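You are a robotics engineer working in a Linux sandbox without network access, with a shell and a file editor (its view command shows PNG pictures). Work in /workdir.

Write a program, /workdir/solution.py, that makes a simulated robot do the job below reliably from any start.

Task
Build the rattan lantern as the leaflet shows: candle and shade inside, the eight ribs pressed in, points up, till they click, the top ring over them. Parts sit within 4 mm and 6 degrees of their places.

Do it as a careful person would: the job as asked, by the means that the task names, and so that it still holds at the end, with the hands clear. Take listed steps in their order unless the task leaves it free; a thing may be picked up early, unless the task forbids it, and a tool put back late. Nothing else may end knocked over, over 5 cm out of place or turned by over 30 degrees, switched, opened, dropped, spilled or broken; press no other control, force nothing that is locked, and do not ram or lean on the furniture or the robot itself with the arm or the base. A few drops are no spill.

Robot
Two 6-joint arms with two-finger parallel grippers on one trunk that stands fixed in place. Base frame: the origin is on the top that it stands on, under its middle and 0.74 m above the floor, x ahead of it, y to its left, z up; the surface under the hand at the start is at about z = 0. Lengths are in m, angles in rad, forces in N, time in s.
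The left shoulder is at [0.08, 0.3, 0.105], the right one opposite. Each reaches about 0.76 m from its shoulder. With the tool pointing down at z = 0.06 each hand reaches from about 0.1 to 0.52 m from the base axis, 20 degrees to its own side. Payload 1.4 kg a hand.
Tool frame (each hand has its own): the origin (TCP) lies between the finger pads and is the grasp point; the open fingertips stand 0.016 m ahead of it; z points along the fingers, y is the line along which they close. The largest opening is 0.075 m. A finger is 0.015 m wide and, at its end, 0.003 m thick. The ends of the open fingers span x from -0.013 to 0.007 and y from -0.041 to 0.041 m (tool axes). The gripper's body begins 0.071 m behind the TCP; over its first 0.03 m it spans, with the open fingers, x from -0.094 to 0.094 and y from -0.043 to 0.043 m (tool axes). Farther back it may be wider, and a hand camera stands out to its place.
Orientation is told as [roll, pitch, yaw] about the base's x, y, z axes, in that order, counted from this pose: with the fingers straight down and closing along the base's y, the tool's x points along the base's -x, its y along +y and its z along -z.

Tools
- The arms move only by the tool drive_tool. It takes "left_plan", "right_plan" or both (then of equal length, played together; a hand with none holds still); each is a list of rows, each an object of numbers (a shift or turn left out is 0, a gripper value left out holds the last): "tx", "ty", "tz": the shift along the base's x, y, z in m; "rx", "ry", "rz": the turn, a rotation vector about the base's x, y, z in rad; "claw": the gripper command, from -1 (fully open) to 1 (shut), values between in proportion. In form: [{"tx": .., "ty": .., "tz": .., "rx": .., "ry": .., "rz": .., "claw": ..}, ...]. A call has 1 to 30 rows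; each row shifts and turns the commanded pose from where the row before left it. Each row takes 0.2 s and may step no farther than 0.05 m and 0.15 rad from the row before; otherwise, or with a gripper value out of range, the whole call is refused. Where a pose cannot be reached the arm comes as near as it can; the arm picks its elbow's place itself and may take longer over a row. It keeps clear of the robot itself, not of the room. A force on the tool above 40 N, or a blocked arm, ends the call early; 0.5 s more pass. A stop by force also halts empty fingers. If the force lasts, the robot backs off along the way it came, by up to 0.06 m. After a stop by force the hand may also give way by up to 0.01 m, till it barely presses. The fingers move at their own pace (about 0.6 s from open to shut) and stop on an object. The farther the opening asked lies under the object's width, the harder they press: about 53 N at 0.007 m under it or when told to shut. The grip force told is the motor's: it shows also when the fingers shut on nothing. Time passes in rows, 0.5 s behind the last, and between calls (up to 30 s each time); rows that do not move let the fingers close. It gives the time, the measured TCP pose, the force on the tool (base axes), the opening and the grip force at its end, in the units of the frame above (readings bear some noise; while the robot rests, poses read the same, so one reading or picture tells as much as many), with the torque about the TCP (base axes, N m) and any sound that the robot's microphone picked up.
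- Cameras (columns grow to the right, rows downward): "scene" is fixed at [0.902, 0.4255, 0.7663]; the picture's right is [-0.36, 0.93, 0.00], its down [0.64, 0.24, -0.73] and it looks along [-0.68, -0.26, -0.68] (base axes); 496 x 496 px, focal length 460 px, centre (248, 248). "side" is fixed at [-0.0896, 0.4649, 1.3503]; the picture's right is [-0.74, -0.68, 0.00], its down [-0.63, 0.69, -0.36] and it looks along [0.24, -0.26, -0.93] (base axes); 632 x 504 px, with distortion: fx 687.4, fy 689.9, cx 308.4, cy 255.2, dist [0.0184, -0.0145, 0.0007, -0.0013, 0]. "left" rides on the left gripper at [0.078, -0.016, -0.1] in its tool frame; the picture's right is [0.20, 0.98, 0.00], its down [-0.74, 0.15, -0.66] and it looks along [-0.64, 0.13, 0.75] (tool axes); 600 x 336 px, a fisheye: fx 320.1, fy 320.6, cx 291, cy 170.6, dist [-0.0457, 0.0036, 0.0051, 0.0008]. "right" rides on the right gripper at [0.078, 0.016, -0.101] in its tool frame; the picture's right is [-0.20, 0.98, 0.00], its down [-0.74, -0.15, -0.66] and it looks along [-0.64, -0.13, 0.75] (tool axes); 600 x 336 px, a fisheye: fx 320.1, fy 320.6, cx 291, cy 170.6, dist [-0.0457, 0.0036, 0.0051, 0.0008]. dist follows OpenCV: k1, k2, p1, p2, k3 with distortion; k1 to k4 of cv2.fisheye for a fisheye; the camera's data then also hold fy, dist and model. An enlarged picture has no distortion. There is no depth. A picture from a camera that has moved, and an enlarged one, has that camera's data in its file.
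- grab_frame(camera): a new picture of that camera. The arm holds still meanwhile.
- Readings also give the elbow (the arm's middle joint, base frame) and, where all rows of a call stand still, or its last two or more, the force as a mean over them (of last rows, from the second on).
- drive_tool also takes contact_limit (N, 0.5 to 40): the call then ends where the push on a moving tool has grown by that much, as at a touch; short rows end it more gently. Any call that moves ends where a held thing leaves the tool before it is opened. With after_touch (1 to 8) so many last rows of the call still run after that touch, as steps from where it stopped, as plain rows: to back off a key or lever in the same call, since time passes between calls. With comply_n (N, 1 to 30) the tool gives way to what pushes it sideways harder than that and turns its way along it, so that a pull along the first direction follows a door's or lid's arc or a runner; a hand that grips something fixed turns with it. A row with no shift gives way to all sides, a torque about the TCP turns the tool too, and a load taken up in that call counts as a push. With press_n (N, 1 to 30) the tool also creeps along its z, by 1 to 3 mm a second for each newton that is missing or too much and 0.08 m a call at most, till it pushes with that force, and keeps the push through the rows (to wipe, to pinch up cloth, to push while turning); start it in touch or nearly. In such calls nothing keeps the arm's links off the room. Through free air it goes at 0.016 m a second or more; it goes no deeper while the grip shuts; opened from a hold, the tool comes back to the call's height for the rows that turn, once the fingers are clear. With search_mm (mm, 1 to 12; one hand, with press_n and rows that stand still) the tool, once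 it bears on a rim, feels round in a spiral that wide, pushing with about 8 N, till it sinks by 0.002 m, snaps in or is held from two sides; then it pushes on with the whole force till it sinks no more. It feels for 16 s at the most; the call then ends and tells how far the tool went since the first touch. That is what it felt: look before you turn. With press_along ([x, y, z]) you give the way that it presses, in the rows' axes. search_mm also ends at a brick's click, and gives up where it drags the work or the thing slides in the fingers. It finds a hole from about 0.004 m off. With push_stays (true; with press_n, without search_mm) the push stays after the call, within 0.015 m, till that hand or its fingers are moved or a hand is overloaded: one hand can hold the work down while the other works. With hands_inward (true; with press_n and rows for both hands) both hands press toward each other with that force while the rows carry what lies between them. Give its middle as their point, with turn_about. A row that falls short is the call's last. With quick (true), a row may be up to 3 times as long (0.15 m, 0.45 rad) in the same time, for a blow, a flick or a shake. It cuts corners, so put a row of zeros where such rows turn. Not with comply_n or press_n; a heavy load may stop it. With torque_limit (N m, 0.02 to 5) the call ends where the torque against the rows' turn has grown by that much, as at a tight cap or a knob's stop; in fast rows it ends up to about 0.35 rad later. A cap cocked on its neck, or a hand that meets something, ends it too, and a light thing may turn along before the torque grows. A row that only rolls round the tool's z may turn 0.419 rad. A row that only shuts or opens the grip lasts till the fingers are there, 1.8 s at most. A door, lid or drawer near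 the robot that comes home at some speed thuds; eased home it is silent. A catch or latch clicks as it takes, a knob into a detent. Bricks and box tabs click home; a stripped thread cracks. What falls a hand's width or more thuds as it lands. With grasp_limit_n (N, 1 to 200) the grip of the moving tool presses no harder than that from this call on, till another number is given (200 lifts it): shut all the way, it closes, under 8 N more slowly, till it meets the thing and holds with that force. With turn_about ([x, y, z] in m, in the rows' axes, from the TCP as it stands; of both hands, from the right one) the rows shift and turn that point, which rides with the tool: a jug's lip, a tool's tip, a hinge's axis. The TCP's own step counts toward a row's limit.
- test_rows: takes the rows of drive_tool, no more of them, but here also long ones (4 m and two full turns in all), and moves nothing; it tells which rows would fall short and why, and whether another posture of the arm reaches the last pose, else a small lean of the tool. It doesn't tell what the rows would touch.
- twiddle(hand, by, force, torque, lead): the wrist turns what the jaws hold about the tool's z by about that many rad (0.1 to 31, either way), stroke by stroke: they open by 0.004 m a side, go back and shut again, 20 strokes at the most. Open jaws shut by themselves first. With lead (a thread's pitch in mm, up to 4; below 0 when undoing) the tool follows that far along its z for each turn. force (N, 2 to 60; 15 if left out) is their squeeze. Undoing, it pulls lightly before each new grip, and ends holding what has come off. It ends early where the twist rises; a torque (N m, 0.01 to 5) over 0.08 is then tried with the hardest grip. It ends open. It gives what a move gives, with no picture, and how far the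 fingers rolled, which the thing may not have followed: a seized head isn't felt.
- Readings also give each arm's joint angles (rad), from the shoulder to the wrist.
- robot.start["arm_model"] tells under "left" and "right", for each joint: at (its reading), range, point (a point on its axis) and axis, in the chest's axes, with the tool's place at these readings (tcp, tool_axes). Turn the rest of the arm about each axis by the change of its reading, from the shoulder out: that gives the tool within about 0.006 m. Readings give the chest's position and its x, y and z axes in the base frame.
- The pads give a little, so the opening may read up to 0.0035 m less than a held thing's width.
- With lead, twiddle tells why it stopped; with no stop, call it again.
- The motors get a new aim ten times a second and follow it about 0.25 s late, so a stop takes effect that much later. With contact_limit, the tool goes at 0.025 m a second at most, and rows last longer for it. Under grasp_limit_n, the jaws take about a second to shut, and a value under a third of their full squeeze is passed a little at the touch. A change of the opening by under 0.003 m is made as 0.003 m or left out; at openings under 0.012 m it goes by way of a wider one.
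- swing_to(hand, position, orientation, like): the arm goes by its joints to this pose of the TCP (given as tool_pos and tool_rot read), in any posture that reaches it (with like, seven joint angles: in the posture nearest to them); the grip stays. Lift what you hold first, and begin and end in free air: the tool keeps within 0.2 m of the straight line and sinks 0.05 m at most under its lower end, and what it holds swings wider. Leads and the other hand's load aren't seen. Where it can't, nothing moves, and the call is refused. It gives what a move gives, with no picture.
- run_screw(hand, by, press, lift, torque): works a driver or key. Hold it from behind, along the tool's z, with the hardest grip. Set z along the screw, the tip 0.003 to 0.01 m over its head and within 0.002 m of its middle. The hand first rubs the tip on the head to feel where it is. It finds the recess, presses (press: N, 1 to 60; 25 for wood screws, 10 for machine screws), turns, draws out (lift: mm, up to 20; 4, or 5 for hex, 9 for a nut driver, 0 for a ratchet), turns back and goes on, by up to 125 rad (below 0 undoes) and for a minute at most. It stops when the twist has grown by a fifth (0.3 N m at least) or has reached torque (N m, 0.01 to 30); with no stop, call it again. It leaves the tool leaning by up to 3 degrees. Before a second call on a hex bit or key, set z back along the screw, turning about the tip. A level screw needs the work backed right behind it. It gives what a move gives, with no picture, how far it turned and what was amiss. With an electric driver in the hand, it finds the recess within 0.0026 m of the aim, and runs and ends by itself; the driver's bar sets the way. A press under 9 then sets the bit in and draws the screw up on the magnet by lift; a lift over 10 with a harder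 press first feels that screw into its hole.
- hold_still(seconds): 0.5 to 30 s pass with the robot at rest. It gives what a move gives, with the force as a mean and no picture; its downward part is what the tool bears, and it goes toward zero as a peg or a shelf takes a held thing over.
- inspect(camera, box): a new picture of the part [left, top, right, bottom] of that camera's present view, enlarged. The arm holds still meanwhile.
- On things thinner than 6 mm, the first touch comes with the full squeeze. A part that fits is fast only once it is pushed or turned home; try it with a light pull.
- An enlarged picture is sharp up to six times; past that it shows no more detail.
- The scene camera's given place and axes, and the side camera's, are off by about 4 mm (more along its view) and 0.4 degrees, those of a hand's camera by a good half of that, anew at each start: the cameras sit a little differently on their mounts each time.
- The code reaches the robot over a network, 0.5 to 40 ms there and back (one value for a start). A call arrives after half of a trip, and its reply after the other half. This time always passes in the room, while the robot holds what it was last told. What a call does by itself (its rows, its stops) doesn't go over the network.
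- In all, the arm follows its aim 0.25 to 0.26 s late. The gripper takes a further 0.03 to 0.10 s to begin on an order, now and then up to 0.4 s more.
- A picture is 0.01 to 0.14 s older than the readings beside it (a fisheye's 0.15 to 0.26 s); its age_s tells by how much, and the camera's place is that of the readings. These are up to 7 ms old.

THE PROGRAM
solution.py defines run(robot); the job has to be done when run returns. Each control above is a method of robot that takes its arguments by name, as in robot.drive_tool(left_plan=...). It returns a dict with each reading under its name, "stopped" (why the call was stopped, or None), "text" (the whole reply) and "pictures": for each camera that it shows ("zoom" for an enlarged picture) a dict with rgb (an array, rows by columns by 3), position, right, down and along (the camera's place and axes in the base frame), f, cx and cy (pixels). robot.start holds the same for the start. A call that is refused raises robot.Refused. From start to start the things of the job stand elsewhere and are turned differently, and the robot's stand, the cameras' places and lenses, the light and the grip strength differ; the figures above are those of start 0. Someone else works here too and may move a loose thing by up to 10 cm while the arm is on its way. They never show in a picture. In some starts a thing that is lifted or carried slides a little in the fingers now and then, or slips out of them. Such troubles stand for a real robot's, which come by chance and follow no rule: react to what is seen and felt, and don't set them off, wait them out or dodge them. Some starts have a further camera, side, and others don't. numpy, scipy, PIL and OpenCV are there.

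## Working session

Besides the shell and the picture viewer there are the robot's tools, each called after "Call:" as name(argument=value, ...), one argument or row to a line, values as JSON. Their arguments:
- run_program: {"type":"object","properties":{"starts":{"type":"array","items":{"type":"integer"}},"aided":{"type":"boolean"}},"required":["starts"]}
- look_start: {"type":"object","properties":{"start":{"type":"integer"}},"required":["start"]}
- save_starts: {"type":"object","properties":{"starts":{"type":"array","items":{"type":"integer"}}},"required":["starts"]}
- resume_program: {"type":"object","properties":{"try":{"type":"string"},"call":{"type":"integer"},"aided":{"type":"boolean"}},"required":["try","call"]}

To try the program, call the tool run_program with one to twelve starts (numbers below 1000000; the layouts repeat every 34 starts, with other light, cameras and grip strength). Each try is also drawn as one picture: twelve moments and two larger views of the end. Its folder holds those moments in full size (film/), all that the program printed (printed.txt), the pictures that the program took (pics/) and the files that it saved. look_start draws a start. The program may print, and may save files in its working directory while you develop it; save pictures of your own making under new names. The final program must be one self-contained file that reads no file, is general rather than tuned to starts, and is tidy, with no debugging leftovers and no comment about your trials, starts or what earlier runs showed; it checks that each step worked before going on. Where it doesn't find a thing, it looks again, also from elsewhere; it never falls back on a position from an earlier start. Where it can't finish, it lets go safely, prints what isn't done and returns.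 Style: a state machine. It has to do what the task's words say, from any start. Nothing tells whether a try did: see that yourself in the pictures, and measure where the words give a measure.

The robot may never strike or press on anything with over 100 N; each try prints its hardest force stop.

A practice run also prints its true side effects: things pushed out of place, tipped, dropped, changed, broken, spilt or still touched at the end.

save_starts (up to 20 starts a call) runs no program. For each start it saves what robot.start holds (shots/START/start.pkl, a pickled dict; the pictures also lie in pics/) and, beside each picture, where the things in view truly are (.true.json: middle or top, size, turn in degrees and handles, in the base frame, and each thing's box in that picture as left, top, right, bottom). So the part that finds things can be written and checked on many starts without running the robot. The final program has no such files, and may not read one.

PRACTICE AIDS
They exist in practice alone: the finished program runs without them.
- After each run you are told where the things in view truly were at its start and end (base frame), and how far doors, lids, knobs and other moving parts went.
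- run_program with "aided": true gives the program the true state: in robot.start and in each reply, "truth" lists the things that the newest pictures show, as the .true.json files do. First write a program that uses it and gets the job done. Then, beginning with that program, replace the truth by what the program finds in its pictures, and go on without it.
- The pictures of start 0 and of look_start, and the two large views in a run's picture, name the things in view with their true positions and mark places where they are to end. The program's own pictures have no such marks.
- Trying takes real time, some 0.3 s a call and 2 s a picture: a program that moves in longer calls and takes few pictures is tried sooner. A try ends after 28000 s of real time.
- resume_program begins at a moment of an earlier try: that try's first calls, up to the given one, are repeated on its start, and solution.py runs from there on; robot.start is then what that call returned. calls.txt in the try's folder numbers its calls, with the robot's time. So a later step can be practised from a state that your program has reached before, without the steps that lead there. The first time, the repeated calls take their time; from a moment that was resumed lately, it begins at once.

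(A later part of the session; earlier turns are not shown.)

Call:
run_program(
  starts=[8501,8505,8508,8509,8503,8512,8515,8518,8519,8526,8529,8530],
)

```text
start 8501: the program ran to its end; ended at 811 s after 817 calls; force stops 0; side effects: none; picture: runs/061_start8501/film.png
truly, at the start (base frame, m): battery candle middle [0.138, 0.184, 0.022], turned -89.0 degrees; woven shade middle [0.244, 0.495, 0.062], turned 10.0 degrees; top ring middle [0.395, 0.345, 0.017], turned -90.0 degrees; cane rib middle [0.285, -0.04, 0.084], turned -90.0 degrees; cane rib middle [0.285, -0.095, 0.084], turned -90.0 degrees; cane rib middle [0.285, -0.15, 0.084], turned -90.0 degrees; cane rib middle [0.285, -0.205, 0.084], turned -90.0 degrees; cane rib middle [0.37, -0.04, 0.084], turned -90.0 degrees; cane rib middle [0.37, -0.095, 0.084], turned -90.0 degrees; cane rib middle [0.37, -0.15, 0.084], turned -90.0 degrees; cane rib middle [0.37, -0.205, 0.084], turned -90.0 degrees; lantern base middle [0.32, 0.15, 0.024], turned -90.0 degrees; lantern work board middle [0.34, 0.15, 0.018], turned -90.0 degrees; leaflet middle [0.595, 0.138, 0.133], turned -90.0 degrees; teal work t-shirt middle [0.466, 0.698, 0.046], its own corners (two of the hem, then the upper outer ends) [[0.509, 0.797, 0.002], [0.49, 0.765, 0.002], [0.426, 0.795, 0.031], [0.44, 0.794, 0.004]], the middle of its top edge [0.445, 0.64, 0.079], 12% lying open
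truly, at the end (base frame, m): battery candle middle [0.322, 0.15, 0.069], turned 108.0 degrees; woven shade middle [0.322, 0.15, 0.084], turned -63.0 degrees; top ring middle [0.322, 0.15, 0.144], turned -134.0 degrees; cane rib middle [0.378, 0.15, 0.092], turned -32.0 degrees; cane rib middle [0.362, 0.11, 0.092], turned -71.0 degrees; cane rib middle [0.264, 0.149, 0.092], turned -30.0 degrees; cane rib middle [0.322, 0.093, 0.092], turned -75.0 degrees; cane rib middle [0.28, 0.189, 0.092], turned -21.0 degrees; cane rib middle [0.361, 0.19, 0.092], turned -73.0 degrees; cane rib middle [0.32, 0.207, 0.092], turned -16.0 degrees; cane rib middle [0.281, 0.109, 0.092], turned -56.0 degrees; lantern base middle [0.321, 0.15, 0.024], turned -89.0 degrees; lantern work board middle [0.34, 0.15, 0.018], turned -90.0 degrees; teal work t-shirt middle [0.466, 0.698, 0.046], its own corners (two of the hem, then the upper outer ends) [[0.509, 0.797, 0.002], [0.49, 0.765, 0.002], [0.426, 0.795, 0.031], [0.44, 0.794, 0.004]], the middle of its top edge [0.445, 0.64, 0.079], 12% lying open
The candle is laid down, to be taken anew.
The lantern is built, and all its ribs were heard to click.

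start 8505: the program ran to its end; ended at 783 s after 755 calls; force stops 0; side effects: none; picture: runs/061_start8505/film.png
truly, at the start (base frame, m): battery candle middle [0.212, 0.418, 0.047], turned -60.0 degrees; woven shade middle [0.31, 0.485, 0.062], turned -90.0 degrees; top ring middle [0.395, 0.345, 0.017], turned -90.0 degrees; cane rib middle [0.285, -0.04, 0.084], turned -90.0 degrees; cane rib middle [0.285, -0.095, 0.084], turned -90.0 degrees; cane rib middle [0.285, -0.15, 0.084], turned -90.0 degrees; cane rib middle [0.285, -0.205, 0.084], turned -90.0 degrees; cane rib middle [0.37, -0.04, 0.084], turned -90.0 degrees; cane rib middle [0.37, -0.095, 0.084], turned -90.0 degrees; cane rib middle [0.37, -0.15, 0.084], turned -90.0 degrees; cane rib middle [0.37, -0.205, 0.084], turned -90.0 degrees; lantern base middle [0.32, 0.15, 0.024], turned -90.0 degrees; lantern work board middle [0.34, 0.15, 0.018], turned -90.0 degrees; leaflet middle [0.627, 0.208, 0.133], turned -91.0 degrees; teal work t-shirt middle [0.466, 0.698, 0.046], its own corners (two of the hem, then the upper outer ends) [[0.509, 0.797, 0.002], [0.49, 0.765, 0.002], [0.426, 0.795, 0.031], [0.44, 0.794, 0.004]], the middle of its top edge [0.445, 0.64, 0.079], 12% lying open
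truly, at the end (base frame, m): battery candle middle [0.322, 0.149, 0.069], turned -80.0 degrees; woven shade middle [0.321, 0.15, 0.084], turned -138.0 degrees; top ring middle [0.32, 0.149, 0.144], turned -135.0 degrees; cane rib middle [0.361, 0.109, 0.092], turned -73.0 degrees; cane rib middle [0.264, 0.149, 0.092], turned -31.0 degrees; cane rib middle [0.321, 0.093, 0.092], turned -101.0 degrees; cane rib middle [0.281, 0.109, 0.092], turned -40.0 degrees; cane rib middle [0.378, 0.15, 0.092], turned -35.0 degrees; cane rib middle [0.321, 0.207, 0.092], turned -20.0 degrees; cane rib middle [0.361, 0.19, 0.092], turned -51.0 degrees; cane rib middle [0.28, 0.19, 0.092], turned -4.0 degrees; lantern base middle [0.321, 0.15, 0.024], turned -90.0 degrees; lantern work board middle [0.34, 0.15, 0.018], turned -90.0 degrees; teal work t-shirt middle [0.466, 0.698, 0.046], its own corners (two of the hem, then the upper outer ends) [[0.509, 0.797, 0.002], [0.49, 0.765, 0.002], [0.426, 0.795, 0.031], [0.44, 0.794, 0.004]], the middle of its top edge [0.445, 0.64, 0.079], 12% lying open
approach: the shade has been moved
The lantern is built, and all its ribs were heard to click.

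start 8508: the program ran to its end; ended at 746 s after 708 calls; force stops 0; side effects: none; picture: runs/061_start8508/film.png
truly, at the start (base frame, m): battery candle middle [0.133, 0.441, 0.022], turned 89.0 degrees; woven shade middle [0.31, 0.485, 0.062], turned -90.0 degrees; top ring middle [0.368, 0.326, 0.017], turned 171.0 degrees; cane rib middle [0.285, -0.04, 0.084], turned -90.0 degrees; cane rib middle [0.285, -0.095, 0.084], turned -90.0 degrees; cane rib middle [0.285, -0.15, 0.084], turned -90.0 degrees; cane rib middle [0.285, -0.205, 0.084], turned -90.0 degrees; cane rib middle [0.37, -0.04, 0.084], turned -90.0 degrees; cane rib middle [0.37, -0.095, 0.084], turned -90.0 degrees; cane rib middle [0.37, -0.15, 0.084], turned -90.0 degrees; cane rib middle [0.37, -0.205, 0.084], turned -90.0 degrees; lantern base middle [0.32, 0.15, 0.024], turned -90.0 degrees; lantern work board middle [0.34, 0.15, 0.018], turned -90.0 degrees; leaflet middle [0.613, 0.094, 0.133], turned -92.0 degrees; teal work t-shirt middle [0.466, 0.698, 0.046], its own corners (two of the hem, then the upper outer ends) [[0.509, 0.797, 0.002], [0.49, 0.765, 0.002], [0.426, 0.795, 0.031], [0.44, 0.794, 0.004]], the middle of its top edge [0.445, 0.64, 0.079], 12% lying open
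truly, at the end (base frame, m): battery candle middle [0.322, 0.149, 0.069], turned -130.0 degrees; woven shade middle [0.323, 0.149, 0.084], turned -162.0 degrees; top ring middle [0.321, 0.151, 0.144], turned 135.0 degrees; cane rib middle [0.378, 0.15, 0.092], turned -30.0 degrees; cane rib middle [0.362, 0.109, 0.092], turned -71.0 degrees; cane rib middle [0.264, 0.149, 0.092], turned -17.0 degrees; cane rib middle [0.281, 0.109, 0.092], turned -50.0 degrees; cane rib middle [0.281, 0.19, 0.092], turned -31.0 degrees; cane rib middle [0.361, 0.19, 0.092], turned -56.0 degrees; cane rib middle [0.321, 0.093, 0.092], turned -92.0 degrees; cane rib middle [0.321, 0.207, 0.092], turned -10.0 degrees; lantern base middle [0.321, 0.15, 0.024], turned -90.0 degrees; lantern work board middle [0.34, 0.15, 0.018], turned -90.0 degrees; teal work t-shirt middle [0.466, 0.698, 0.046], its own corners (two of the hem, then the upper outer ends) [[0.509, 0.797, 0.002], [0.49, 0.765, 0.002], [0.426, 0.795, 0.031], [0.44, 0.794, 0.004]], the middle of its top edge [0.445, 0.64, 0.079], 12% lying open
The candle is laid down, to be taken anew.
The lantern is built, and all its ribs were heard to click.

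start 8509: the program ran to its end; ended at 3041 s after 1603 calls; force stops 0; side effects: none; picture: runs/061_start8509/film.png
truly, at the start (base frame, m): battery candle middle [0.196, 0.243, 0.047], turned 158.0 degrees; woven shade middle [0.304, 0.5, 0.062], turned 165.0 degrees; top ring middle [0.395, 0.345, 0.017], turned -90.0 degrees; cane rib middle [0.285, -0.04, 0.084], turned -90.0 degrees; cane rib middle [0.285, -0.095, 0.084], turned -90.0 degrees; cane rib middle [0.285, -0.15, 0.084], turned -90.0 degrees; cane rib middle [0.285, -0.205, 0.084], turned -90.0 degrees; cane rib middle [0.37, -0.04, 0.084], turned -90.0 degrees; cane rib middle [0.37, -0.095, 0.084], turned -90.0 degrees; cane rib middle [0.37, -0.15, 0.084], turned -90.0 degrees; cane rib middle [0.37, -0.205, 0.084], turned -90.0 degrees; lantern base middle [0.32, 0.15, 0.024], turned -90.0 degrees; lantern work board middle [0.34, 0.15, 0.018], turned -90.0 degrees; leaflet middle [0.602, 0.188, 0.133], turned -90.0 degrees; teal work t-shirt middle [0.466, 0.698, 0.046], its own corners (two of the hem, then the upper outer ends) [[0.509, 0.797, 0.002], [0.49, 0.765, 0.002], [0.426, 0.795, 0.031], [0.44, 0.794, 0.004]], the middle of its top edge [0.445, 0.64, 0.079], 12% lying open
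truly, at the end (base frame, m): battery candle middle [0.395, 0.345, 0.047], turned 138.0 degrees; woven shade middle [0.304, 0.5, 0.062], turned 165.0 degrees; top ring middle [0.395, 0.345, 0.017], turned -90.0 degrees; cane rib middle [0.285, -0.04, 0.084], turned -90.0 degrees; cane rib middle [0.285, -0.095, 0.084], turned -90.0 degrees; cane rib middle [0.285, -0.15, 0.084], turned -90.0 degrees; cane rib middle [0.285, -0.205, 0.084], turned -90.0 degrees; cane rib middle [0.37, -0.04, 0.084], turned -90.0 degrees; cane rib middle [0.37, -0.095, 0.084], turned -90.0 degrees; cane rib middle [0.37, -0.15, 0.084], turned -90.0 degrees; cane rib middle [0.37, -0.205, 0.084], turned -90.0 degrees; lantern base middle [0.32, 0.15, 0.024], turned -90.0 degrees; lantern work board middle [0.34, 0.15, 0.018], turned -90.0 degrees; teal work t-shirt middle [0.466, 0.698, 0.046], its own corners (two of the hem, then the upper outer ends) [[0.509, 0.797, 0.002], [0.49, 0.765, 0.002], [0.426, 0.795, 0.031], [0.44, 0.794, 0.004]], the middle of its top edge [0.445, 0.64, 0.079], 12% lying open
check: the candle is 15 mm off
choose: no arm can take the candle as it seems to lie
choose: no arm can take the candle as it seems to lie
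survey: no loose candle is in sight
approach: the candle is not where it was seen
survey: no loose candle is in sight
grasp: the candle is not in the fingers
survey: no loose candle is in sight
survey: no loose candle is in sight
survey: no loose candle is in sight
approach: the candle is not where it was seen
approach: the candle is not where it was seen
Not done: candle, shade, rib, rib, rib, rib, rib, rib, rib, rib, ring

start 8503: the program ran to its end; ended at 730 s after 725 calls; force stops 0; side effects: none; picture: runs/061_start8503/film.png
truly, at the start (base frame, m): battery candle middle [0.262, 0.383, 0.047], turned 55.0 degrees; woven shade middle [0.28, 0.586, 0.058], turned 90.0 degrees; top ring middle [0.395, 0.345, 0.017], turned -90.0 degrees; cane rib middle [0.285, -0.04, 0.084], turned -90.0 degrees; cane rib middle [0.285, -0.095, 0.084], turned -90.0 degrees; cane rib middle [0.285, -0.15, 0.084], turned -90.0 degrees; cane rib middle [0.285, -0.205, 0.084], turned -90.0 degrees; cane rib middle [0.37, -0.04, 0.084], turned -90.0 degrees; cane rib middle [0.37, -0.095, 0.084], turned -90.0 degrees; cane rib middle [0.37, -0.15, 0.084], turned -90.0 degrees; cane rib middle [0.37, -0.205, 0.084], turned -90.0 degrees; lantern base middle [0.32, 0.15, 0.024], turned -90.0 degrees; lantern work board middle [0.34, 0.15, 0.018], turned -90.0 degrees; leaflet middle [0.599, 0.068, 0.133], turned -90.0 degrees; teal work t-shirt middle [0.466, 0.698, 0.046], its own corners (two of the hem, then the upper outer ends) [[0.509, 0.797, 0.002], [0.49, 0.765, 0.002], [0.426, 0.795, 0.031], [0.44, 0.794, 0.004]], the middle of its top edge [0.445, 0.64, 0.079], 12% lying open
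truly, at the end (base frame, m): battery candle middle [0.322, 0.149, 0.069], turned -25.0 degrees; woven shade middle [0.323, 0.15, 0.084], turned 3.0 degrees; top ring middle [0.321, 0.149, 0.144], turned -135.0 degrees; cane rib middle [0.361, 0.109, 0.092], turned -71.0 degrees; cane rib middle [0.264, 0.149, 0.092], turned -30.0 degrees; cane rib middle [0.321, 0.092, 0.092], turned -77.0 degrees; cane rib middle [0.281, 0.109, 0.092], turned -50.0 degrees; cane rib middle [0.378, 0.15, 0.092], turned -37.0 degrees; cane rib middle [0.28, 0.189, 0.092], turned -20.0 degrees; cane rib middle [0.361, 0.19, 0.092], turned -54.0 degrees; cane rib middle [0.32, 0.206, 0.092], turned -11.0 degrees; lantern base middle [0.321, 0.149, 0.024], turned -90.0 degrees; lantern work board middle [0.34, 0.15, 0.018], turned -90.0 degrees; teal work t-shirt middle [0.466, 0.698, 0.046], its own corners (two of the hem, then the upper outer ends) [[0.509, 0.797, 0.002], [0.49, 0.765, 0.002], [0.426, 0.795, 0.031], [0.44, 0.794, 0.004]], the middle of its top edge [0.445, 0.64, 0.079], 12% lying open
The lantern is built, and all its ribs were heard to click.

start 8512: the program ran to its end; ended at 730 s after 708 calls; force stops 0; side effects: none; picture: runs/061_start8512/film.png
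truly, at the start (base frame, m): battery candle middle [0.159, -0.01, 0.038], turned 82.0 degrees; woven shade middle [0.21, 0.191, 0.062], turned -20.0 degrees; top ring middle [0.365, 0.117, 0.017], turned -97.0 degrees; cane rib middle [0.285, -0.34, 0.084], turned -90.0 degrees; cane rib middle [0.285, -0.395, 0.084], turned -90.0 degrees; cane rib middle [0.285, -0.45, 0.084], turned -90.0 degrees; cane rib middle [0.285, -0.505, 0.084], turned -90.0 degrees; cane rib middle [0.37, -0.34, 0.084], turned -90.0 degrees; cane rib middle [0.37, -0.395, 0.084], turned -90.0 degrees; cane rib middle [0.37, -0.45, 0.084], turned -90.0 degrees; cane rib middle [0.37, -0.505, 0.084], turned -90.0 degrees; teal work t-shirt middle [0.466, 0.398, 0.046], its own corners (two of the hem, then the upper outer ends) [[0.509, 0.497, 0.002], [0.49, 0.465, 0.002], [0.426, 0.495, 0.031], [0.44, 0.494, 0.004]], the middle of its top edge [0.445, 0.34, 0.079], 12% lying open; lantern work board middle [0.34, -0.15, 0.018], turned -90.0 degrees; lantern base middle [0.32, -0.15, 0.024], turned -90.0 degrees
truly, at the end (base frame, m): battery candle middle [0.323, -0.15, 0.069], turned 93.0 degrees; woven shade middle [0.323, -0.149, 0.084], turned -60.0 degrees; top ring middle [0.322, -0.15, 0.144], turned -135.0 degrees; cane rib middle [0.281, -0.11, 0.092], turned -69.0 degrees; cane rib middle [0.282, -0.191, 0.092], turned -2.0 degrees; cane rib middle [0.321, -0.093, 0.092], turned 18.0 degrees; cane rib middle [0.265, -0.151, 0.092], turned -51.0 degrees; cane rib middle [0.379, -0.149, 0.092], turned -79.0 degrees; cane rib middle [0.322, -0.207, 0.092], turned 0.0 degrees; cane rib middle [0.362, -0.19, 0.092], turned -100.0 degrees; cane rib middle [0.362, -0.109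, 0.092], turned -30.0 degrees; teal work t-shirt middle [0.466, 0.398, 0.046], its own corners (two of the hem, then the upper outer ends) [[0.509, 0.497, 0.002], [0.49, 0.465, 0.002], [0.426, 0.495, 0.031], [0.44, 0.494, 0.004]], the middle of its top edge [0.445, 0.34, 0.079], 12% lying open; lantern work board middle [0.34, -0.15, 0.018], turned -90.0 degrees; lantern base middle [0.322, -0.15, 0.024], turned -89.0 degrees
The lantern is built, and all its ribs were heard to click.

start 8515: the program ran to its end; ended at 791 s after 740 calls; force stops 0; side effects: none; picture: runs/061_start8515/film.png
truly, at the start (base frame, m): battery candle middle [0.16, 0.252, 0.038], turned 25.0 degrees; woven shade middle [0.222, 0.476, 0.062], turned -24.0 degrees; top ring middle [0.395, 0.345, 0.017], turned -90.0 degrees; cane rib middle [0.285, -0.04, 0.084], turned -90.0 degrees; cane rib middle [0.285, -0.095, 0.084], turned -90.0 degrees; cane rib middle [0.285, -0.15, 0.084], turned -90.0 degrees; cane rib middle [0.285, -0.205, 0.084], turned -90.0 degrees; cane rib middle [0.37, -0.04, 0.084], turned -90.0 degrees; cane rib middle [0.37, -0.095, 0.084], turned -90.0 degrees; cane rib middle [0.37, -0.15, 0.084], turned -90.0 degrees; cane rib middle [0.37, -0.205, 0.084], turned -90.0 degrees; lantern base middle [0.32, 0.15, 0.024], turned -90.0 degrees; lantern work board middle [0.34, 0.15, 0.018], turned -90.0 degrees; leaflet middle [0.607, 0.093, 0.133], turned -88.0 degrees; teal work t-shirt middle [0.466, 0.698, 0.046], its own corners (two of the hem, then the upper outer ends) [[0.509, 0.797, 0.002], [0.49, 0.765, 0.002], [0.426, 0.795, 0.031], [0.44, 0.794, 0.004]], the middle of its top edge [0.445, 0.64, 0.079], 12% lying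 open
truly, at the end (base frame, m): battery candle middle [0.321, 0.148, 0.069], turned -22.0 degrees; woven shade middle [0.322, 0.148, 0.084], turned -134.0 degrees; top ring middle [0.32, 0.148, 0.144], turned -133.0 degrees; cane rib middle [0.377, 0.151, 0.092], turned -28.0 degrees; cane rib middle [0.263, 0.146, 0.092], turned -28.0 degrees; cane rib middle [0.322, 0.092, 0.092], turned -98.0 degrees; cane rib middle [0.281, 0.107, 0.092], turned -86.0 degrees; cane rib middle [0.362, 0.11, 0.092], turned -76.0 degrees; cane rib middle [0.278, 0.187, 0.092], turned -19.0 degrees; cane rib middle [0.359, 0.19, 0.092], turned -54.0 degrees; cane rib middle [0.318, 0.206, 0.092], turned -15.0 degrees; lantern base middle [0.32, 0.149, 0.024], turned -88.0 degrees; lantern work board middle [0.34, 0.15, 0.018], turned -90.0 degrees; teal work t-shirt middle [0.466, 0.698, 0.046], its own corners (two of the hem, then the upper outer ends) [[0.509, 0.797, 0.002], [0.49, 0.765, 0.002], [0.426, 0.795, 0.031], [0.44, 0.794, 0.004]], the middle of its top edge [0.445, 0.64, 0.079], 12% lying open
The lantern is built, and all its ribs were heard to click.

start 8518: the program ran to its end; ended at 860 s after 868 calls; force stops 0; side effects: none; picture: runs/061_start8518/film.png
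truly, at the start (base frame, m): battery candle middle [0.161, 0.235, 0.038], turned 81.0 degrees; woven shade middle [0.267, 0.58, 0.059], turned -143.0 degrees; top ring middle [0.395, 0.345, 0.017], turned -90.0 degrees; cane rib middle [0.285, -0.04, 0.084], turned -90.0 degrees; cane rib middle [0.285, -0.095, 0.084], turned -90.0 degrees; cane rib middle [0.285, -0.15, 0.084], turned -90.0 degrees; cane rib middle [0.285, -0.205, 0.084], turned -90.0 degrees; cane rib middle [0.37, -0.04, 0.084], turned -90.0 degrees; cane rib middle [0.37, -0.095, 0.084], turned -90.0 degrees; cane rib middle [0.37, -0.15, 0.084], turned -90.0 degrees; cane rib middle [0.37, -0.205, 0.084], turned -90.0 degrees; lantern base middle [0.32, 0.15, 0.024], turned -90.0 degrees; lantern work board middle [0.34, 0.15, 0.018], turned -90.0 degrees; leaflet middle [0.62, 0.138, 0.133], turned -94.0 degrees; teal work t-shirt middle [0.466, 0.698, 0.046], its own corners (two of the hem, then the upper outer ends) [[0.509, 0.797, 0.002], [0.49, 0.765, 0.002], [0.426, 0.795, 0.031], [0.44, 0.794, 0.004]], the middle of its top edge [0.445, 0.64, 0.079], 12% lying open
truly, at the end (base frame, m): battery candle middle [0.321, 0.148, 0.069], turned 43.0 degrees; woven shade middle [0.322, 0.148, 0.084], turned 134.0 degrees; top ring middle [0.321, 0.149, 0.144], turned -133.0 degrees; cane rib middle [0.377, 0.151, 0.092], turned -30.0 degrees; cane rib middle [0.281, 0.107, 0.092], turned -87.0 degrees; cane rib middle [0.263, 0.147, 0.092], turned -14.0 degrees; cane rib middle [0.322, 0.092, 0.092], turned -74.0 degrees; cane rib middle [0.362, 0.11, 0.092], turned -75.0 degrees; cane rib middle [0.278, 0.188, 0.092], turned -31.0 degrees; cane rib middle [0.359, 0.19, 0.092],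 turned -71.0 degrees; cane rib middle [0.318, 0.206, 0.092], turned -17.0 degrees; lantern base middle [0.32, 0.149, 0.024], turned -88.0 degrees; lantern work board middle [0.34, 0.15, 0.018], turned -90.0 degrees; teal work t-shirt middle [0.466, 0.698, 0.046], its own corners (two of the hem, then the upper outer ends) [[0.509, 0.797, 0.002], [0.49, 0.765, 0.002], [0.426, 0.795, 0.031], [0.44, 0.794, 0.004]], the middle of its top edge [0.445, 0.64, 0.079], 12% lying open
grasp: the left arm stopped in row 5 (left hand): the held thing left the tool; the commanded pose is now the measured one
The lantern is built, and all its ribs were heard to click.

start 8519: the program ran to its end; ended at 733 s after 698 calls; force stops 0; side effects: none; picture: runs/061_start8519/film.png
truly, at the start (base frame, m): battery candle middle [0.238, 0.347, 0.047], turned -76.0 degrees; woven shade middle [0.244, 0.466, 0.062], turned 71.0 degrees; top ring middle [0.395, 0.295, 0.017], turned -90.0 degrees; cane rib middle [0.285, -0.09, 0.084], turned -90.0 degrees; cane rib middle [0.285, -0.145, 0.084], turned -90.0 degrees; cane rib middle [0.285, -0.2, 0.084], turned -90.0 degrees; cane rib middle [0.281, -0.261, 0.084], turned -87.0 degrees; cane rib middle [0.37, -0.09, 0.084], turned -90.0 degrees; cane rib middle [0.37, -0.145, 0.084], turned -90.0 degrees; cane rib middle [0.37, -0.2, 0.084], turned -90.0 degrees; cane rib middle [0.37, -0.255, 0.084], turned -90.0 degrees; lantern base middle [0.32, 0.1, 0.024], turned -90.0 degrees; lantern work board middle [0.34, 0.1, 0.018], turned -90.0 degrees; leaflet middle [0.604, 0.084, 0.133], turned -92.0 degrees; teal work t-shirt middle [0.466, 0.648, 0.046], its own corners (two of the hem, then the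 upper outer ends) [[0.509, 0.747, 0.002], [0.49, 0.715, 0.002], [0.426, 0.745, 0.031], [0.44, 0.744, 0.004]], the middle of its top edge [0.445, 0.59, 0.079], 12% lying open
truly, at the end (base frame, m): battery candle middle [0.321, 0.099, 0.069], turned -163.0 degrees; woven shade middle [0.322, 0.098, 0.084], turned -18.0 degrees; top ring middle [0.32, 0.099, 0.144], turned -133.0 degrees; cane rib middle [0.278, 0.137, 0.092], turned -67.0 degrees; cane rib middle [0.362, 0.06, 0.092], turned -70.0 degrees; cane rib middle [0.322, 0.042, 0.092], turned -78.0 degrees; cane rib middle [0.281, 0.057, 0.092], turned -27.0 degrees; cane rib middle [0.377, 0.101, 0.092], turned -35.0 degrees; cane rib middle [0.263, 0.096, 0.092], turned -38.0 degrees; cane rib middle [0.358, 0.141, 0.092], turned -57.0 degrees; cane rib middle [0.317, 0.156, 0.092], turned -7.0 degrees; teal work t-shirt middle [0.466, 0.648, 0.046], its own corners (two of the hem, then the upper outer ends) [[0.509, 0.747, 0.002], [0.49, 0.715, 0.002], [0.426, 0.745, 0.031], [0.44, 0.744, 0.004]], the middle of its top edge [0.445, 0.59, 0.079], 12% lying open; lantern base middle [0.32, 0.099, 0.024], turned -87.0 degrees
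The lantern is built, and all its ribs were heard to click.

start 8526: the program ran to its end; ended at 768 s after 708 calls; force stops 0; side effects: none; picture: runs/061_start8526/film.png
truly, at the start (base frame, m): battery candle middle [0.201, 0.37, 0.047], turned -73.0 degrees; woven shade middle [0.201, 0.554, 0.062], turned -142.0 degrees; top ring middle [0.335, 0.319, 0.017], turned -179.0 degrees; cane rib middle [0.235, -0.04, 0.084], turned -90.0 degrees; cane rib middle [0.235, -0.095, 0.084], turned -90.0 degrees; cane rib middle [0.235, -0.15, 0.084], turned -90.0 degrees; cane rib middle [0.235, -0.205, 0.084], turned -90.0 degrees; cane rib middle [0.32, -0.04, 0.084], turned -90.0 degrees; cane rib middle [0.32, -0.095, 0.084], turned -90.0 degrees; cane rib middle [0.32, -0.15, 0.084], turned -90.0 degrees; cane rib middle [0.32, -0.205, 0.084], turned -90.0 degrees; lantern base middle [0.27, 0.15, 0.024], turned -90.0 degrees; lantern work board middle [0.29, 0.15, 0.018], turned -90.0 degrees; leaflet middle [0.587, 0.127, 0.133], turned -90.0 degrees; teal work t-shirt middle [0.416, 0.698, 0.046], its own corners (two of the hem, then the upper outer ends) [[0.459, 0.797, 0.002], [0.44, 0.765, 0.002], [0.376, 0.795, 0.031], [0.39, 0.794, 0.004]], the middle of its top edge [0.395, 0.64, 0.079], 12% lying open
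truly, at the end (base frame, m): battery candle middle [0.271, 0.15, 0.069], turned 176.0 degrees; woven shade middle [0.272, 0.15, 0.084], turned 106.0 degrees; top ring middle [0.272, 0.15, 0.144], turned 135.0 degrees; cane rib middle [0.328, 0.15, 0.092], turned -30.0 degrees; cane rib middle [0.271, 0.093, 0.092], turned -97.0 degrees; cane rib middle [0.311, 0.11, 0.092], turned -56.0 degrees; cane rib middle [0.214, 0.15, 0.092], turned -27.0 degrees; cane rib middle [0.311, 0.191, 0.092], turned -72.0 degrees; cane rib middle [0.271, 0.207, 0.092], turned -20.0 degrees; cane rib middle [0.23, 0.19, 0.092], turned -7.0 degrees; cane rib middle [0.23, 0.11, 0.092], turned -60.0 degrees; lantern base middle [0.271, 0.15, 0.024], turned -90.0 degrees; lantern work board middle [0.29, 0.15, 0.018], turned -90.0 degrees; teal work t-shirt middle [0.416, 0.698, 0.046], its own corners (two of the hem, then the upper outer ends) [[0.459, 0.797, 0.002], [0.44, 0.765, 0.002], [0.376, 0.795, 0.031], [0.39, 0.794, 0.004]], the middle of its top edge [0.395, 0.64, 0.079], 12% lying open
The lantern is built, and all its ribs were heard to click.

start 8529: the program ran to its end; ended at 835 s after 754 calls; force stops 0; side effects: none; picture: runs/061_start8529/film.png
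truly, at the start (base frame, m): battery candle middle [0.165, 0.227, 0.042], turned -140.0 degrees; woven shade middle [0.207, 0.362, 0.062], turned -121.0 degrees; top ring middle [0.394, 0.29, 0.017], turned -178.0 degrees; cane rib middle [0.285, -0.14, 0.084], turned -90.0 degrees; cane rib middle [0.285, -0.195, 0.084], turned -90.0 degrees; cane rib middle [0.279, -0.257, 0.083], turned -34.0 degrees; cane rib middle [0.292, -0.312, 0.083], turned -103.0 degrees; cane rib middle [0.37, -0.14, 0.084], turned -90.0 degrees; cane rib middle [0.37, -0.195, 0.084], turned -90.0 degrees; cane rib middle [0.376, -0.246, 0.084], turned -91.0 degrees; cane rib middle [0.37, -0.305, 0.084], turned -90.0 degrees; lantern base middle [0.32, 0.05, 0.024], turned -90.0 degrees; teal work t-shirt middle [0.466, 0.598, 0.046], its own corners (two of the hem, then the upper outer ends) [[0.509, 0.697, 0.002], [0.49, 0.665, 0.002], [0.426, 0.695, 0.031], [0.44, 0.694, 0.004]], the middle of its top edge [0.445, 0.54, 0.079], 12% lying open; lantern work board middle [0.34, 0.05, 0.018], turned -90.0 degrees; leaflet middle [0.603, -0.007, 0.133], turned -92.0 degrees
truly, at the end (base frame, m): battery candle middle [0.323, 0.05, 0.069], turned 37.0 degrees; woven shade middle [0.323, 0.05, 0.084], turned 149.0 degrees; top ring middle [0.322, 0.05, 0.144], turned 135.0 degrees; cane rib middle [0.379, 0.05, 0.092], turned -31.0 degrees; cane rib middle [0.362, 0.009, 0.092], turned -55.0 degrees; cane rib middle [0.322, -0.007, 0.092], turned -9.0 degrees; cane rib middle [0.282, 0.009, 0.092], turned -26.0 degrees; cane rib middle [0.281, 0.09, 0.092], turned -76.0 degrees; cane rib middle [0.322, 0.107, 0.092], turned -14.0 degrees; cane rib middle [0.265, 0.049, 0.092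], turned -91.0 degrees; cane rib middle [0.362, 0.09, 0.092], turned -39.0 degrees; teal work t-shirt middle [0.466, 0.598, 0.046], its own corners (two of the hem, then the upper outer ends) [[0.509, 0.697, 0.002], [0.49, 0.665, 0.002], [0.426, 0.695, 0.031], [0.44, 0.694, 0.004]], the middle of its top edge [0.445, 0.54, 0.079], 12% lying open; lantern base middle [0.322, 0.05, 0.024], turned -90.0 degrees
approach: the candle is not where it was seen
The lantern is built, and all its ribs were heard to click.

start 8530: the program ran to its end; ended at 758 s after 690 calls; force stops 0; side effects: none; picture: runs/061_start8530/film.png
truly, at the start (base frame, m): battery candle middle [0.202, 0.362, 0.047], turned 70.0 degrees; woven shade middle [0.254, 0.573, 0.06], turned 3.0 degrees; top ring middle [0.386, 0.346, 0.017], turned -90.0 degrees; cane rib middle [0.285, -0.04, 0.084], turned -90.0 degrees; cane rib middle [0.285, -0.095, 0.084], turned -90.0 degrees; cane rib middle [0.285, -0.15, 0.084], turned -90.0 degrees; cane rib middle [0.285, -0.205, 0.084], turned -90.0 degrees; cane rib middle [0.37, -0.04, 0.084], turned -90.0 degrees; cane rib middle [0.37, -0.095, 0.084], turned -90.0 degrees; cane rib middle [0.37, -0.15, 0.084], turned -90.0 degrees; cane rib middle [0.37, -0.205, 0.084], turned -90.0 degrees; lantern base middle [0.32, 0.15, 0.024], turned -90.0 degrees; lantern work board middle [0.34, 0.15, 0.018], turned -90.0 degrees; leaflet middle [0.603, 0.093, 0.133], turned -92.0 degrees; teal work t-shirt middle [0.466, 0.698, 0.046], its own corners (two of the hem, then the upper outer ends) [[0.509, 0.797, 0.002], [0.49, 0.765, 0.002], [0.426, 0.795, 0.031], [0.44, 0.794, 0.004]], the middle of its top edge [0.445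, 0.64, 0.079], 12% lying open
truly, at the end (base frame, m): battery candle middle [0.322, 0.15, 0.069], turned -19.0 degrees; woven shade middle [0.322, 0.15, 0.084], turned -71.0 degrees; top ring middle [0.32, 0.149, 0.144], turned -135.0 degrees; cane rib middle [0.361, 0.11, 0.092], turned -72.0 degrees; cane rib middle [0.264, 0.149, 0.092], turned -30.0 degrees; cane rib middle [0.321, 0.093, 0.092], turned -102.0 degrees; cane rib middle [0.281, 0.109, 0.092], turned -40.0 degrees; cane rib middle [0.378, 0.15, 0.092], turned -38.0 degrees; cane rib middle [0.361, 0.19, 0.092], turned -60.0 degrees; cane rib middle [0.28, 0.19, 0.092], turned -21.0 degrees; cane rib middle [0.32, 0.207, 0.092], turned -18.0 degrees; lantern base middle [0.321, 0.15, 0.024], turned -90.0 degrees; lantern work board middle [0.34, 0.15, 0.018], turned -90.0 degrees; teal work t-shirt middle [0.466, 0.698, 0.046], its own corners (two of the hem, then the upper outer ends) [[0.509, 0.797, 0.002], [0.49, 0.765, 0.002], [0.426, 0.795, 0.031], [0.44, 0.794, 0.004]], the middle of its top edge [0.445, 0.64, 0.079], 12% lying open
The lantern is built, and all its ribs were heard to click.
```

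View /workdir/runs/061_start8509/film.png

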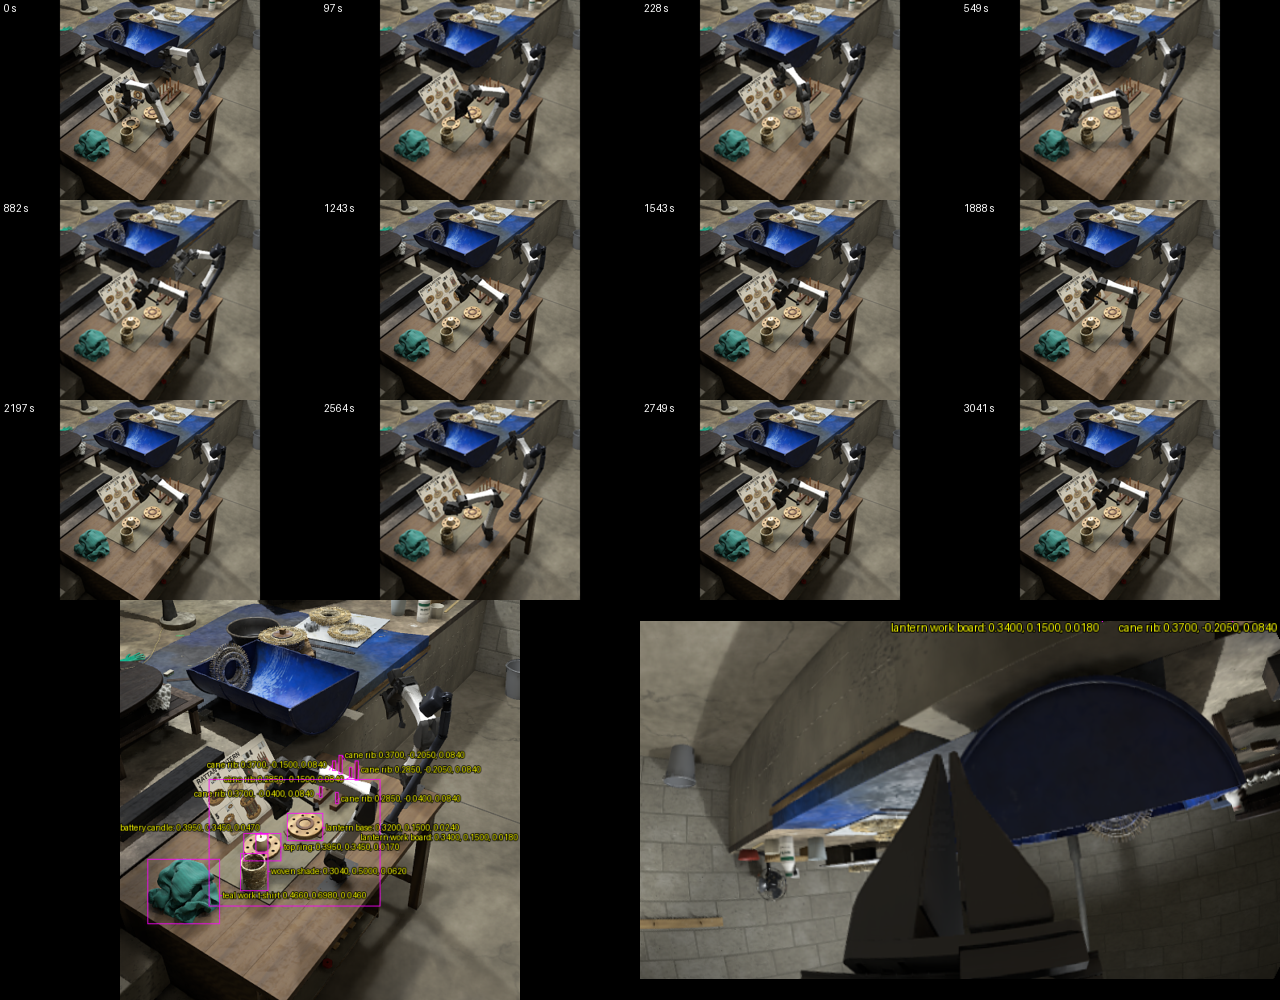

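```bash
cd /workdir && head -40 runs/061_start8509/calls.txt | cut -c1-160; ls runs/061_start8509/pics | head -20; cat src/b_wkit.py; cat src/b_xfind.py | sed -n 1,45p
```

```text
1 0.1 s test_rows
2 2.0 s drive_tool
3 2.0 s test_rows
4 3.7 s drive_tool
5 3.8 s test_rows
6 6.1 s drive_tool
7 7.2 s drive_tool
8 7.3 s test_rows
9 9.6 s drive_tool
10 11.1 s drive_tool
11 11.1 s grab_frame
12 11.3 s inspect
13 11.9 s test_rows
14 14.4 s drive_tool
15 14.4 s inspect
16 14.8 s test_rows
17 18.5 s drive_tool
18 18.6 s inspect
19 19.0 s test_rows
20 24.5 s drive_tool
21 24.5 s inspect
22 24.9 s test_rows
23 29.0 s drive_tool
24 29.1 s inspect
25 29.4 s test_rows
26 32.3 s drive_tool
27 32.4 s test_rows
28 38.9 s drive_tool
29 38.9 s test_rows
30 39.7 s drive_tool
31 39.7 s inspect
32 40.2 s test_rows
33 46.7 s drive_tool
34 46.7 s test_rows
35 49.4 s drive_tool
36 49.4 s inspect
37 49.8 s test_rows
38 51.3 s drive_tool
39 51.4 s inspect
40 51.8 s test_rows
000_left.json
000_left.png
000_right.json
000_right.png
000_scene.json
000_scene.png
000_side.json
000_side.png
013_scene.json
013_scene.png
014_zoom.json
014_zoom.png
017_zoom.json
017_zoom.png
021_zoom.json
021_zoom.png
025_zoom.json
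025_zoom.png
028_zoom.json
028_zoom.png
# ---------------------------------------------------------------- the kit
# A part's pose is the middle of its underside, with z along its axis.

BOARD = 0.009
BASE_RADIUS, BASE_HEIGHT, BASE_HOLE, HOLE_DEPTH = 0.074, 0.0215, 0.00625, 0.013
COLLAR_INNER, COLLAR_OUTER, COLLAR_HEIGHT = 0.0239, 0.0384, 0.0057
HOLES = 0.057 * heading(np.arange(8) * np.pi / 4)
CANDLE_RADIUS, CANDLE_HEIGHT, FLAME_TOP = 0.023, 0.058, 0.075
SHADE_RIM, SHADE_WIRE, SHADE_HEIGHT = 0.043, 0.0025, 0.105
RIB_RADIUS, RIB_LENGTH, RIB_SHOULDER, RIB_POINT = 0.00585, 0.149, 0.14, 0.0027
RIB_BAND = (0.0295, 0.0437)
RING_RADIUS, RING_BORE, RING_HEIGHT, RING_HOLE = 0.074, 0.036, 0.016, 0.0067


def base_shape(pose, eye):
    top, rim = BASE_HEIGHT, BASE_HEIGHT + COLLAR_HEIGHT
    return [*(circle(pose @ Pose(hole), BASE_HOLE, top, 16, LIGHT, 1, 0.0002) for hole in HOLES),
            arc(pose, COLLAR_OUTER, rim, 48, eye, False, RED, -1),
            arc(pose, COLLAR_INNER, rim, 32, eye, True, RED, 1),
            arc(pose, BASE_RADIUS - 0.0002, top - 0.0007, 64, eye, False, WARM, -1),
            arc(pose, BASE_RADIUS, 0.0006, 48, eye, True, WARM, -1, 0.0005)]


def flame(pose, eye):
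    body = Drum(pose, CANDLE_RADIUS, 0, CANDLE_HEIGHT)
    edges = flanks(pose, (0.0034, 0.001), (FLAME_TOP - 0.009, FLAME_TOP - 0.002), 5, eye, WHITE, 1)
    return [edge.only(~body.hides(edge.points, eye)) for edge in edges]


def candle_shape(pose, eye):
    """As the light and the shadows fall, any of its faces may be lighter or darker than the next."""
    bevel, above = 0.0015, pose.local(eye)[2] - CANDLE_HEIGHT
    rim = CANDLE_RADIUS - bevel, CANDLE_HEIGHT - bevel
    edges = [padded(end(pose, *rim, 36, eye, 1, WHITE, 0), bevel, eye),
             end(pose, CANDLE_RADIUS - 0.0003, 0, 24, eye, -1, WHITE, 0),
             *flanks(pose, CANDLE_RADIUS, (0.004, CANDLE_HEIGHT - 0.006), 10, eye, WHITE, 0),
             *flame(pose, eye)]
    if above > 0:
        edges.append(collar(pose, CANDLE_RADIUS - 0.0005, CANDLE_HEIGHT - 0.0005, 36, eye, True, -1,
                            LIGHT, 0, 0.0007))
    return edges


def shade_shape(pose, eye):
    """Its rims are lighter than what is round them, unless it lies and they are in shadow."""
    rims, look = [], (LIGHT, 0 if pose.tilt > 1 else -1)
    for way, height in (-1, SHADE_WIRE), (1, SHADE_HEIGHT - SHADE_WIRE):
        if way * (pose.local(eye)[2] - height) > 0:
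            outer = circle(pose, SHADE_RIM, height, 40, *look)
            rims += outer, Edge(outer.points, outer.along, -outer.outward, *look)
        else:
            rims.append(end(pose, SHADE_RIM, height, 40, eye, way, *look, 0.0008))
    weave = SHADE_RIM + SHADE_WIRE - 0.0003, (0.01, SHADE_HEIGHT - 0.01)
    return [*(padded(rim, SHADE_WIRE, eye) for rim in rims),
            *flanks(pose, *weave, 14, eye, WARM, -1, 0.0006)]


def rib_band(pose, eye):
    return [collar(pose, RIB_RADIUS, RIB_BAND[0], 16, eye, True, 1, PALE, 1, 0.0005),
            collar(pose, RIB_RADIUS + 0.0003, RIB_BAND[1], 16, eye, True, 1, PALE, -1, 0.0005)]


def rib_waist(pose, eye):
    heights = HOLE_DEPTH + 0.002, RIB_BAND[0] - 0.002
    return rib_band(pose, eye) + flanks(pose, RIB_RADIUS, heights, 6, eye, BROWN, -1)


def rib_shape(pose, eye):
    look = eye, BROWN, -1
    return [*rib_waist(pose, eye),
            end(pose, RIB_RADIUS, 0, 16, eye, -1, BROWN, -1, 0.0005),
            end(pose, RIB_POINT, RIB_LENGTH, 12, eye, 1, BROWN, -1),
            *flanks(pose, RIB_RADIUS, (0.001, HOLE_DEPTH), 5, *look),
            *flanks(pose, RIB_RADIUS, (RIB_BAND[1] + 0.003, 0.09), 9, *look),
            *flanks(pose, RIB_RADIUS, (0.094, RIB_SHOULDER - 0.002), 9, *look),
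            *flanks(pose, (RIB_RADIUS, RIB_POINT), (RIB_SHOULDER, RIB_LENGTH), 4, *look)]


def ring_shape(pose, eye):
    if pose.local(eye)[2] < RING_HEIGHT / 2:
        pose = RING.flipped(pose)
    low, high = 0.0012, RING_HEIGHT - 0.0012
    return [*(circle(pose @ Pose(hole), RING_HOLE, RING_HEIGHT, 12, LIGHT, 1, 0.0002) for hole in HOLES),
            arc(pose, RING_RADIUS, high, 64, eye, False, WARM, -1),
            arc(pose, RING_RADIUS, low, 48, eye, True, WARM, -1),
            arc(pose, RING_BORE, high, 40, eye, True, WARM, 1),
            arc(pose, RING_BORE, low, 40, eye, False, WARM, 1)]


@dataclass(eq=False)
class Kind:
    """What a sort of part looks like.

    tint bounds its colour against the board's: log red over green, green over blue, and green.
    Between the heights in band it has another colour; more than lit under its top it is in shadow.
    spin is the doubt of its turn about its axis when it is first seen, if that matters.
    mark is the part of its shape that tells its ends apart, if they differ.
    """
    name: str
    shape: Callable
    radius: float
    height: float
    tint: list
    bore: float = None
    band: tuple = (0, 0)
    spin: float = 0.0
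    lit: float = 9.0
    mark: Callable = None

    def solid(self, pose, margin=0.0):
        bore = self.bore and self.bore - margin
        return Drum(pose, self.radius + margin, -margin, self.height + margin, bore)

    def bulk(self, pose):
        """What it fills as seen from most sides: a deep tube looks solid."""
        return Drum(pose, self.radius, 0, self.height, self.bore if self.height < self.radius else None)

    def middle(self, pose):
        return pose.at(self.height / 2 * UP)

    def flipped(self, pose):
        return pose @ Pose(self.height * UP, about(AHEAD, np.pi))

    def rightness(self, fit):
        """How much bolder its mark shows where the fit has it than end over end."""
        if self.mark is None:
            return 0.0
        return fit.boldness(self.mark) - fit.boldness(lambda pose, eye: self.mark(self.flipped(pose), eye))

    def rims(self, pose, heights=None):
        """Points round it at these heights, or at its ends."""
        angle, height = grid(np.arange(8) * np.pi / 4, (0, self.height) if heights is None else heights)
        return pose.at(self.radius * heading(angle) + height[:, None] * UP)

    def balls(self, pose):
        """It as balls (x, y, z, radius)."""
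        radius = 0.01 if self.bore else self.radius
        heights = np.linspace(radius / 2, self.height - radius / 2, int(self.height / 2.5 / radius) + 2)
        around = np.arange(16) * np.pi / 8 if self.bore else [0]
        angle, height = grid(around, heights)
        centres = (self.radius - radius / 2) * bool(self.bore) * heading(angle) + height[:, None] * UP
        return np.c_[pose.at(centres), np.full(len(centres), radius)]


WOOD = [(0.02, 0.24), (0.07, 0.6), (-0.5, 9)]
BASE = Kind("base", base_shape, BASE_RADIUS, BASE_HEIGHT, WOOD, spin=0.25)
CANDLE = Kind("candle", candle_shape, CANDLE_RADIUS, CANDLE_HEIGHT,
              [(-0.16, 0.05), (-0.3, -0.03), (-0.2, 9)], lit=0.016, mark=flame)
SHADE = Kind("shade", shade_shape, SHADE_RIM + SHADE_WIRE, SHADE_HEIGHT,
             [(-0.06, 0.16), (0.07, 0.6), (-9, 9)], bore=SHADE_RIM - SHADE_WIRE)
RIB = Kind("rib", rib_shape, RIB_RADIUS, RIB_LENGTH,
           [(0.22, 9), (0.14, 9), (-9, 0.2)], band=RIB_BAND, mark=rib_band)
RING = Kind("ring", ring_shape, RING_RADIUS, RING_HEIGHT, WOOD, bore=RING_BORE, spin=0.25)


# ---------------------------------------------------------------- finding parts

STANDING, FALLEN = (0, 0.08), (np.pi / 2, 0.3)


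def board_tint(views, board):
    """The colour of these points of the board, as the views of one camera show it."""
    tints = []
    for view in views:
        uv = view.project(board)
        tints.append(sample(view.tint, uv)[view.lens.inside(uv) & (sample(view.clear, uv) > 0.5)])
    tints = np.vstack(tints)
    return np.median(tints if len(tints) > 20 else views[0].tint.reshape(-1, 3), axis=0)


def base_places(view):
    """Where on the board the view shows a dark red collar on a light disc, the likeliest first."""
    step = 0.002
    x, y = np.mgrid[0.05:0.65:step, -0.7:0.7:step]
    uv = view.project(np.dstack([x, y, 0 * x + BOARD + BASE_HEIGHT + COLLAR_HEIGHT / 2]))
    reach = int(BASE_RADIUS / step) - 4
    r = step * norm(np.mgrid[-reach:reach + 1, -reach:reach + 1], axis=0)
    disc = np.float32(r < reach * step)
    collar = disc * ((r > COLLAR_INNER) & (r < COLLAR_OUTER))
    pattern = collar / collar.sum() - (disc - collar) / (disc - collar).sum()
    score = np.full(x.shape, np.inf)
    for channel, sign in (RED, 1), (LIGHT, -1):
        image = sign * sample(view.log @ CHANNELS[channel], uv) * view.lens.inside(uv)
        contrast, mean, square = (cv2.filter2D(values, -1, kernel) for values, kernel in (
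            (image, pattern), (image, disc / disc.sum()), (image ** 2, disc / disc.sum())))
        score = np.minimum(score, contrast / np.sqrt(np.abs(square - mean ** 2) + 0.01))
    peaks = (score == cv2.dilate(score, np.ones((31, 31)))) & (score > 0.6)
    return np.c_[x[peaks], y[peaks], 0 * x[peaks] + BOARD][np.argsort(-score[peaks])]


def spaced(places, merits, spacing):
    """The best entry of each box of this size, the best first."""
    order = np.argsort(-merits)
    first = np.unique(np.floor(places[order] / spacing) @ [1, 1e3, 1e6], return_index=True)[1]
    return order[np.sort(first)]


class Volume:
    """The space over the table in cells, each telling how much like a kind the views show it.
```

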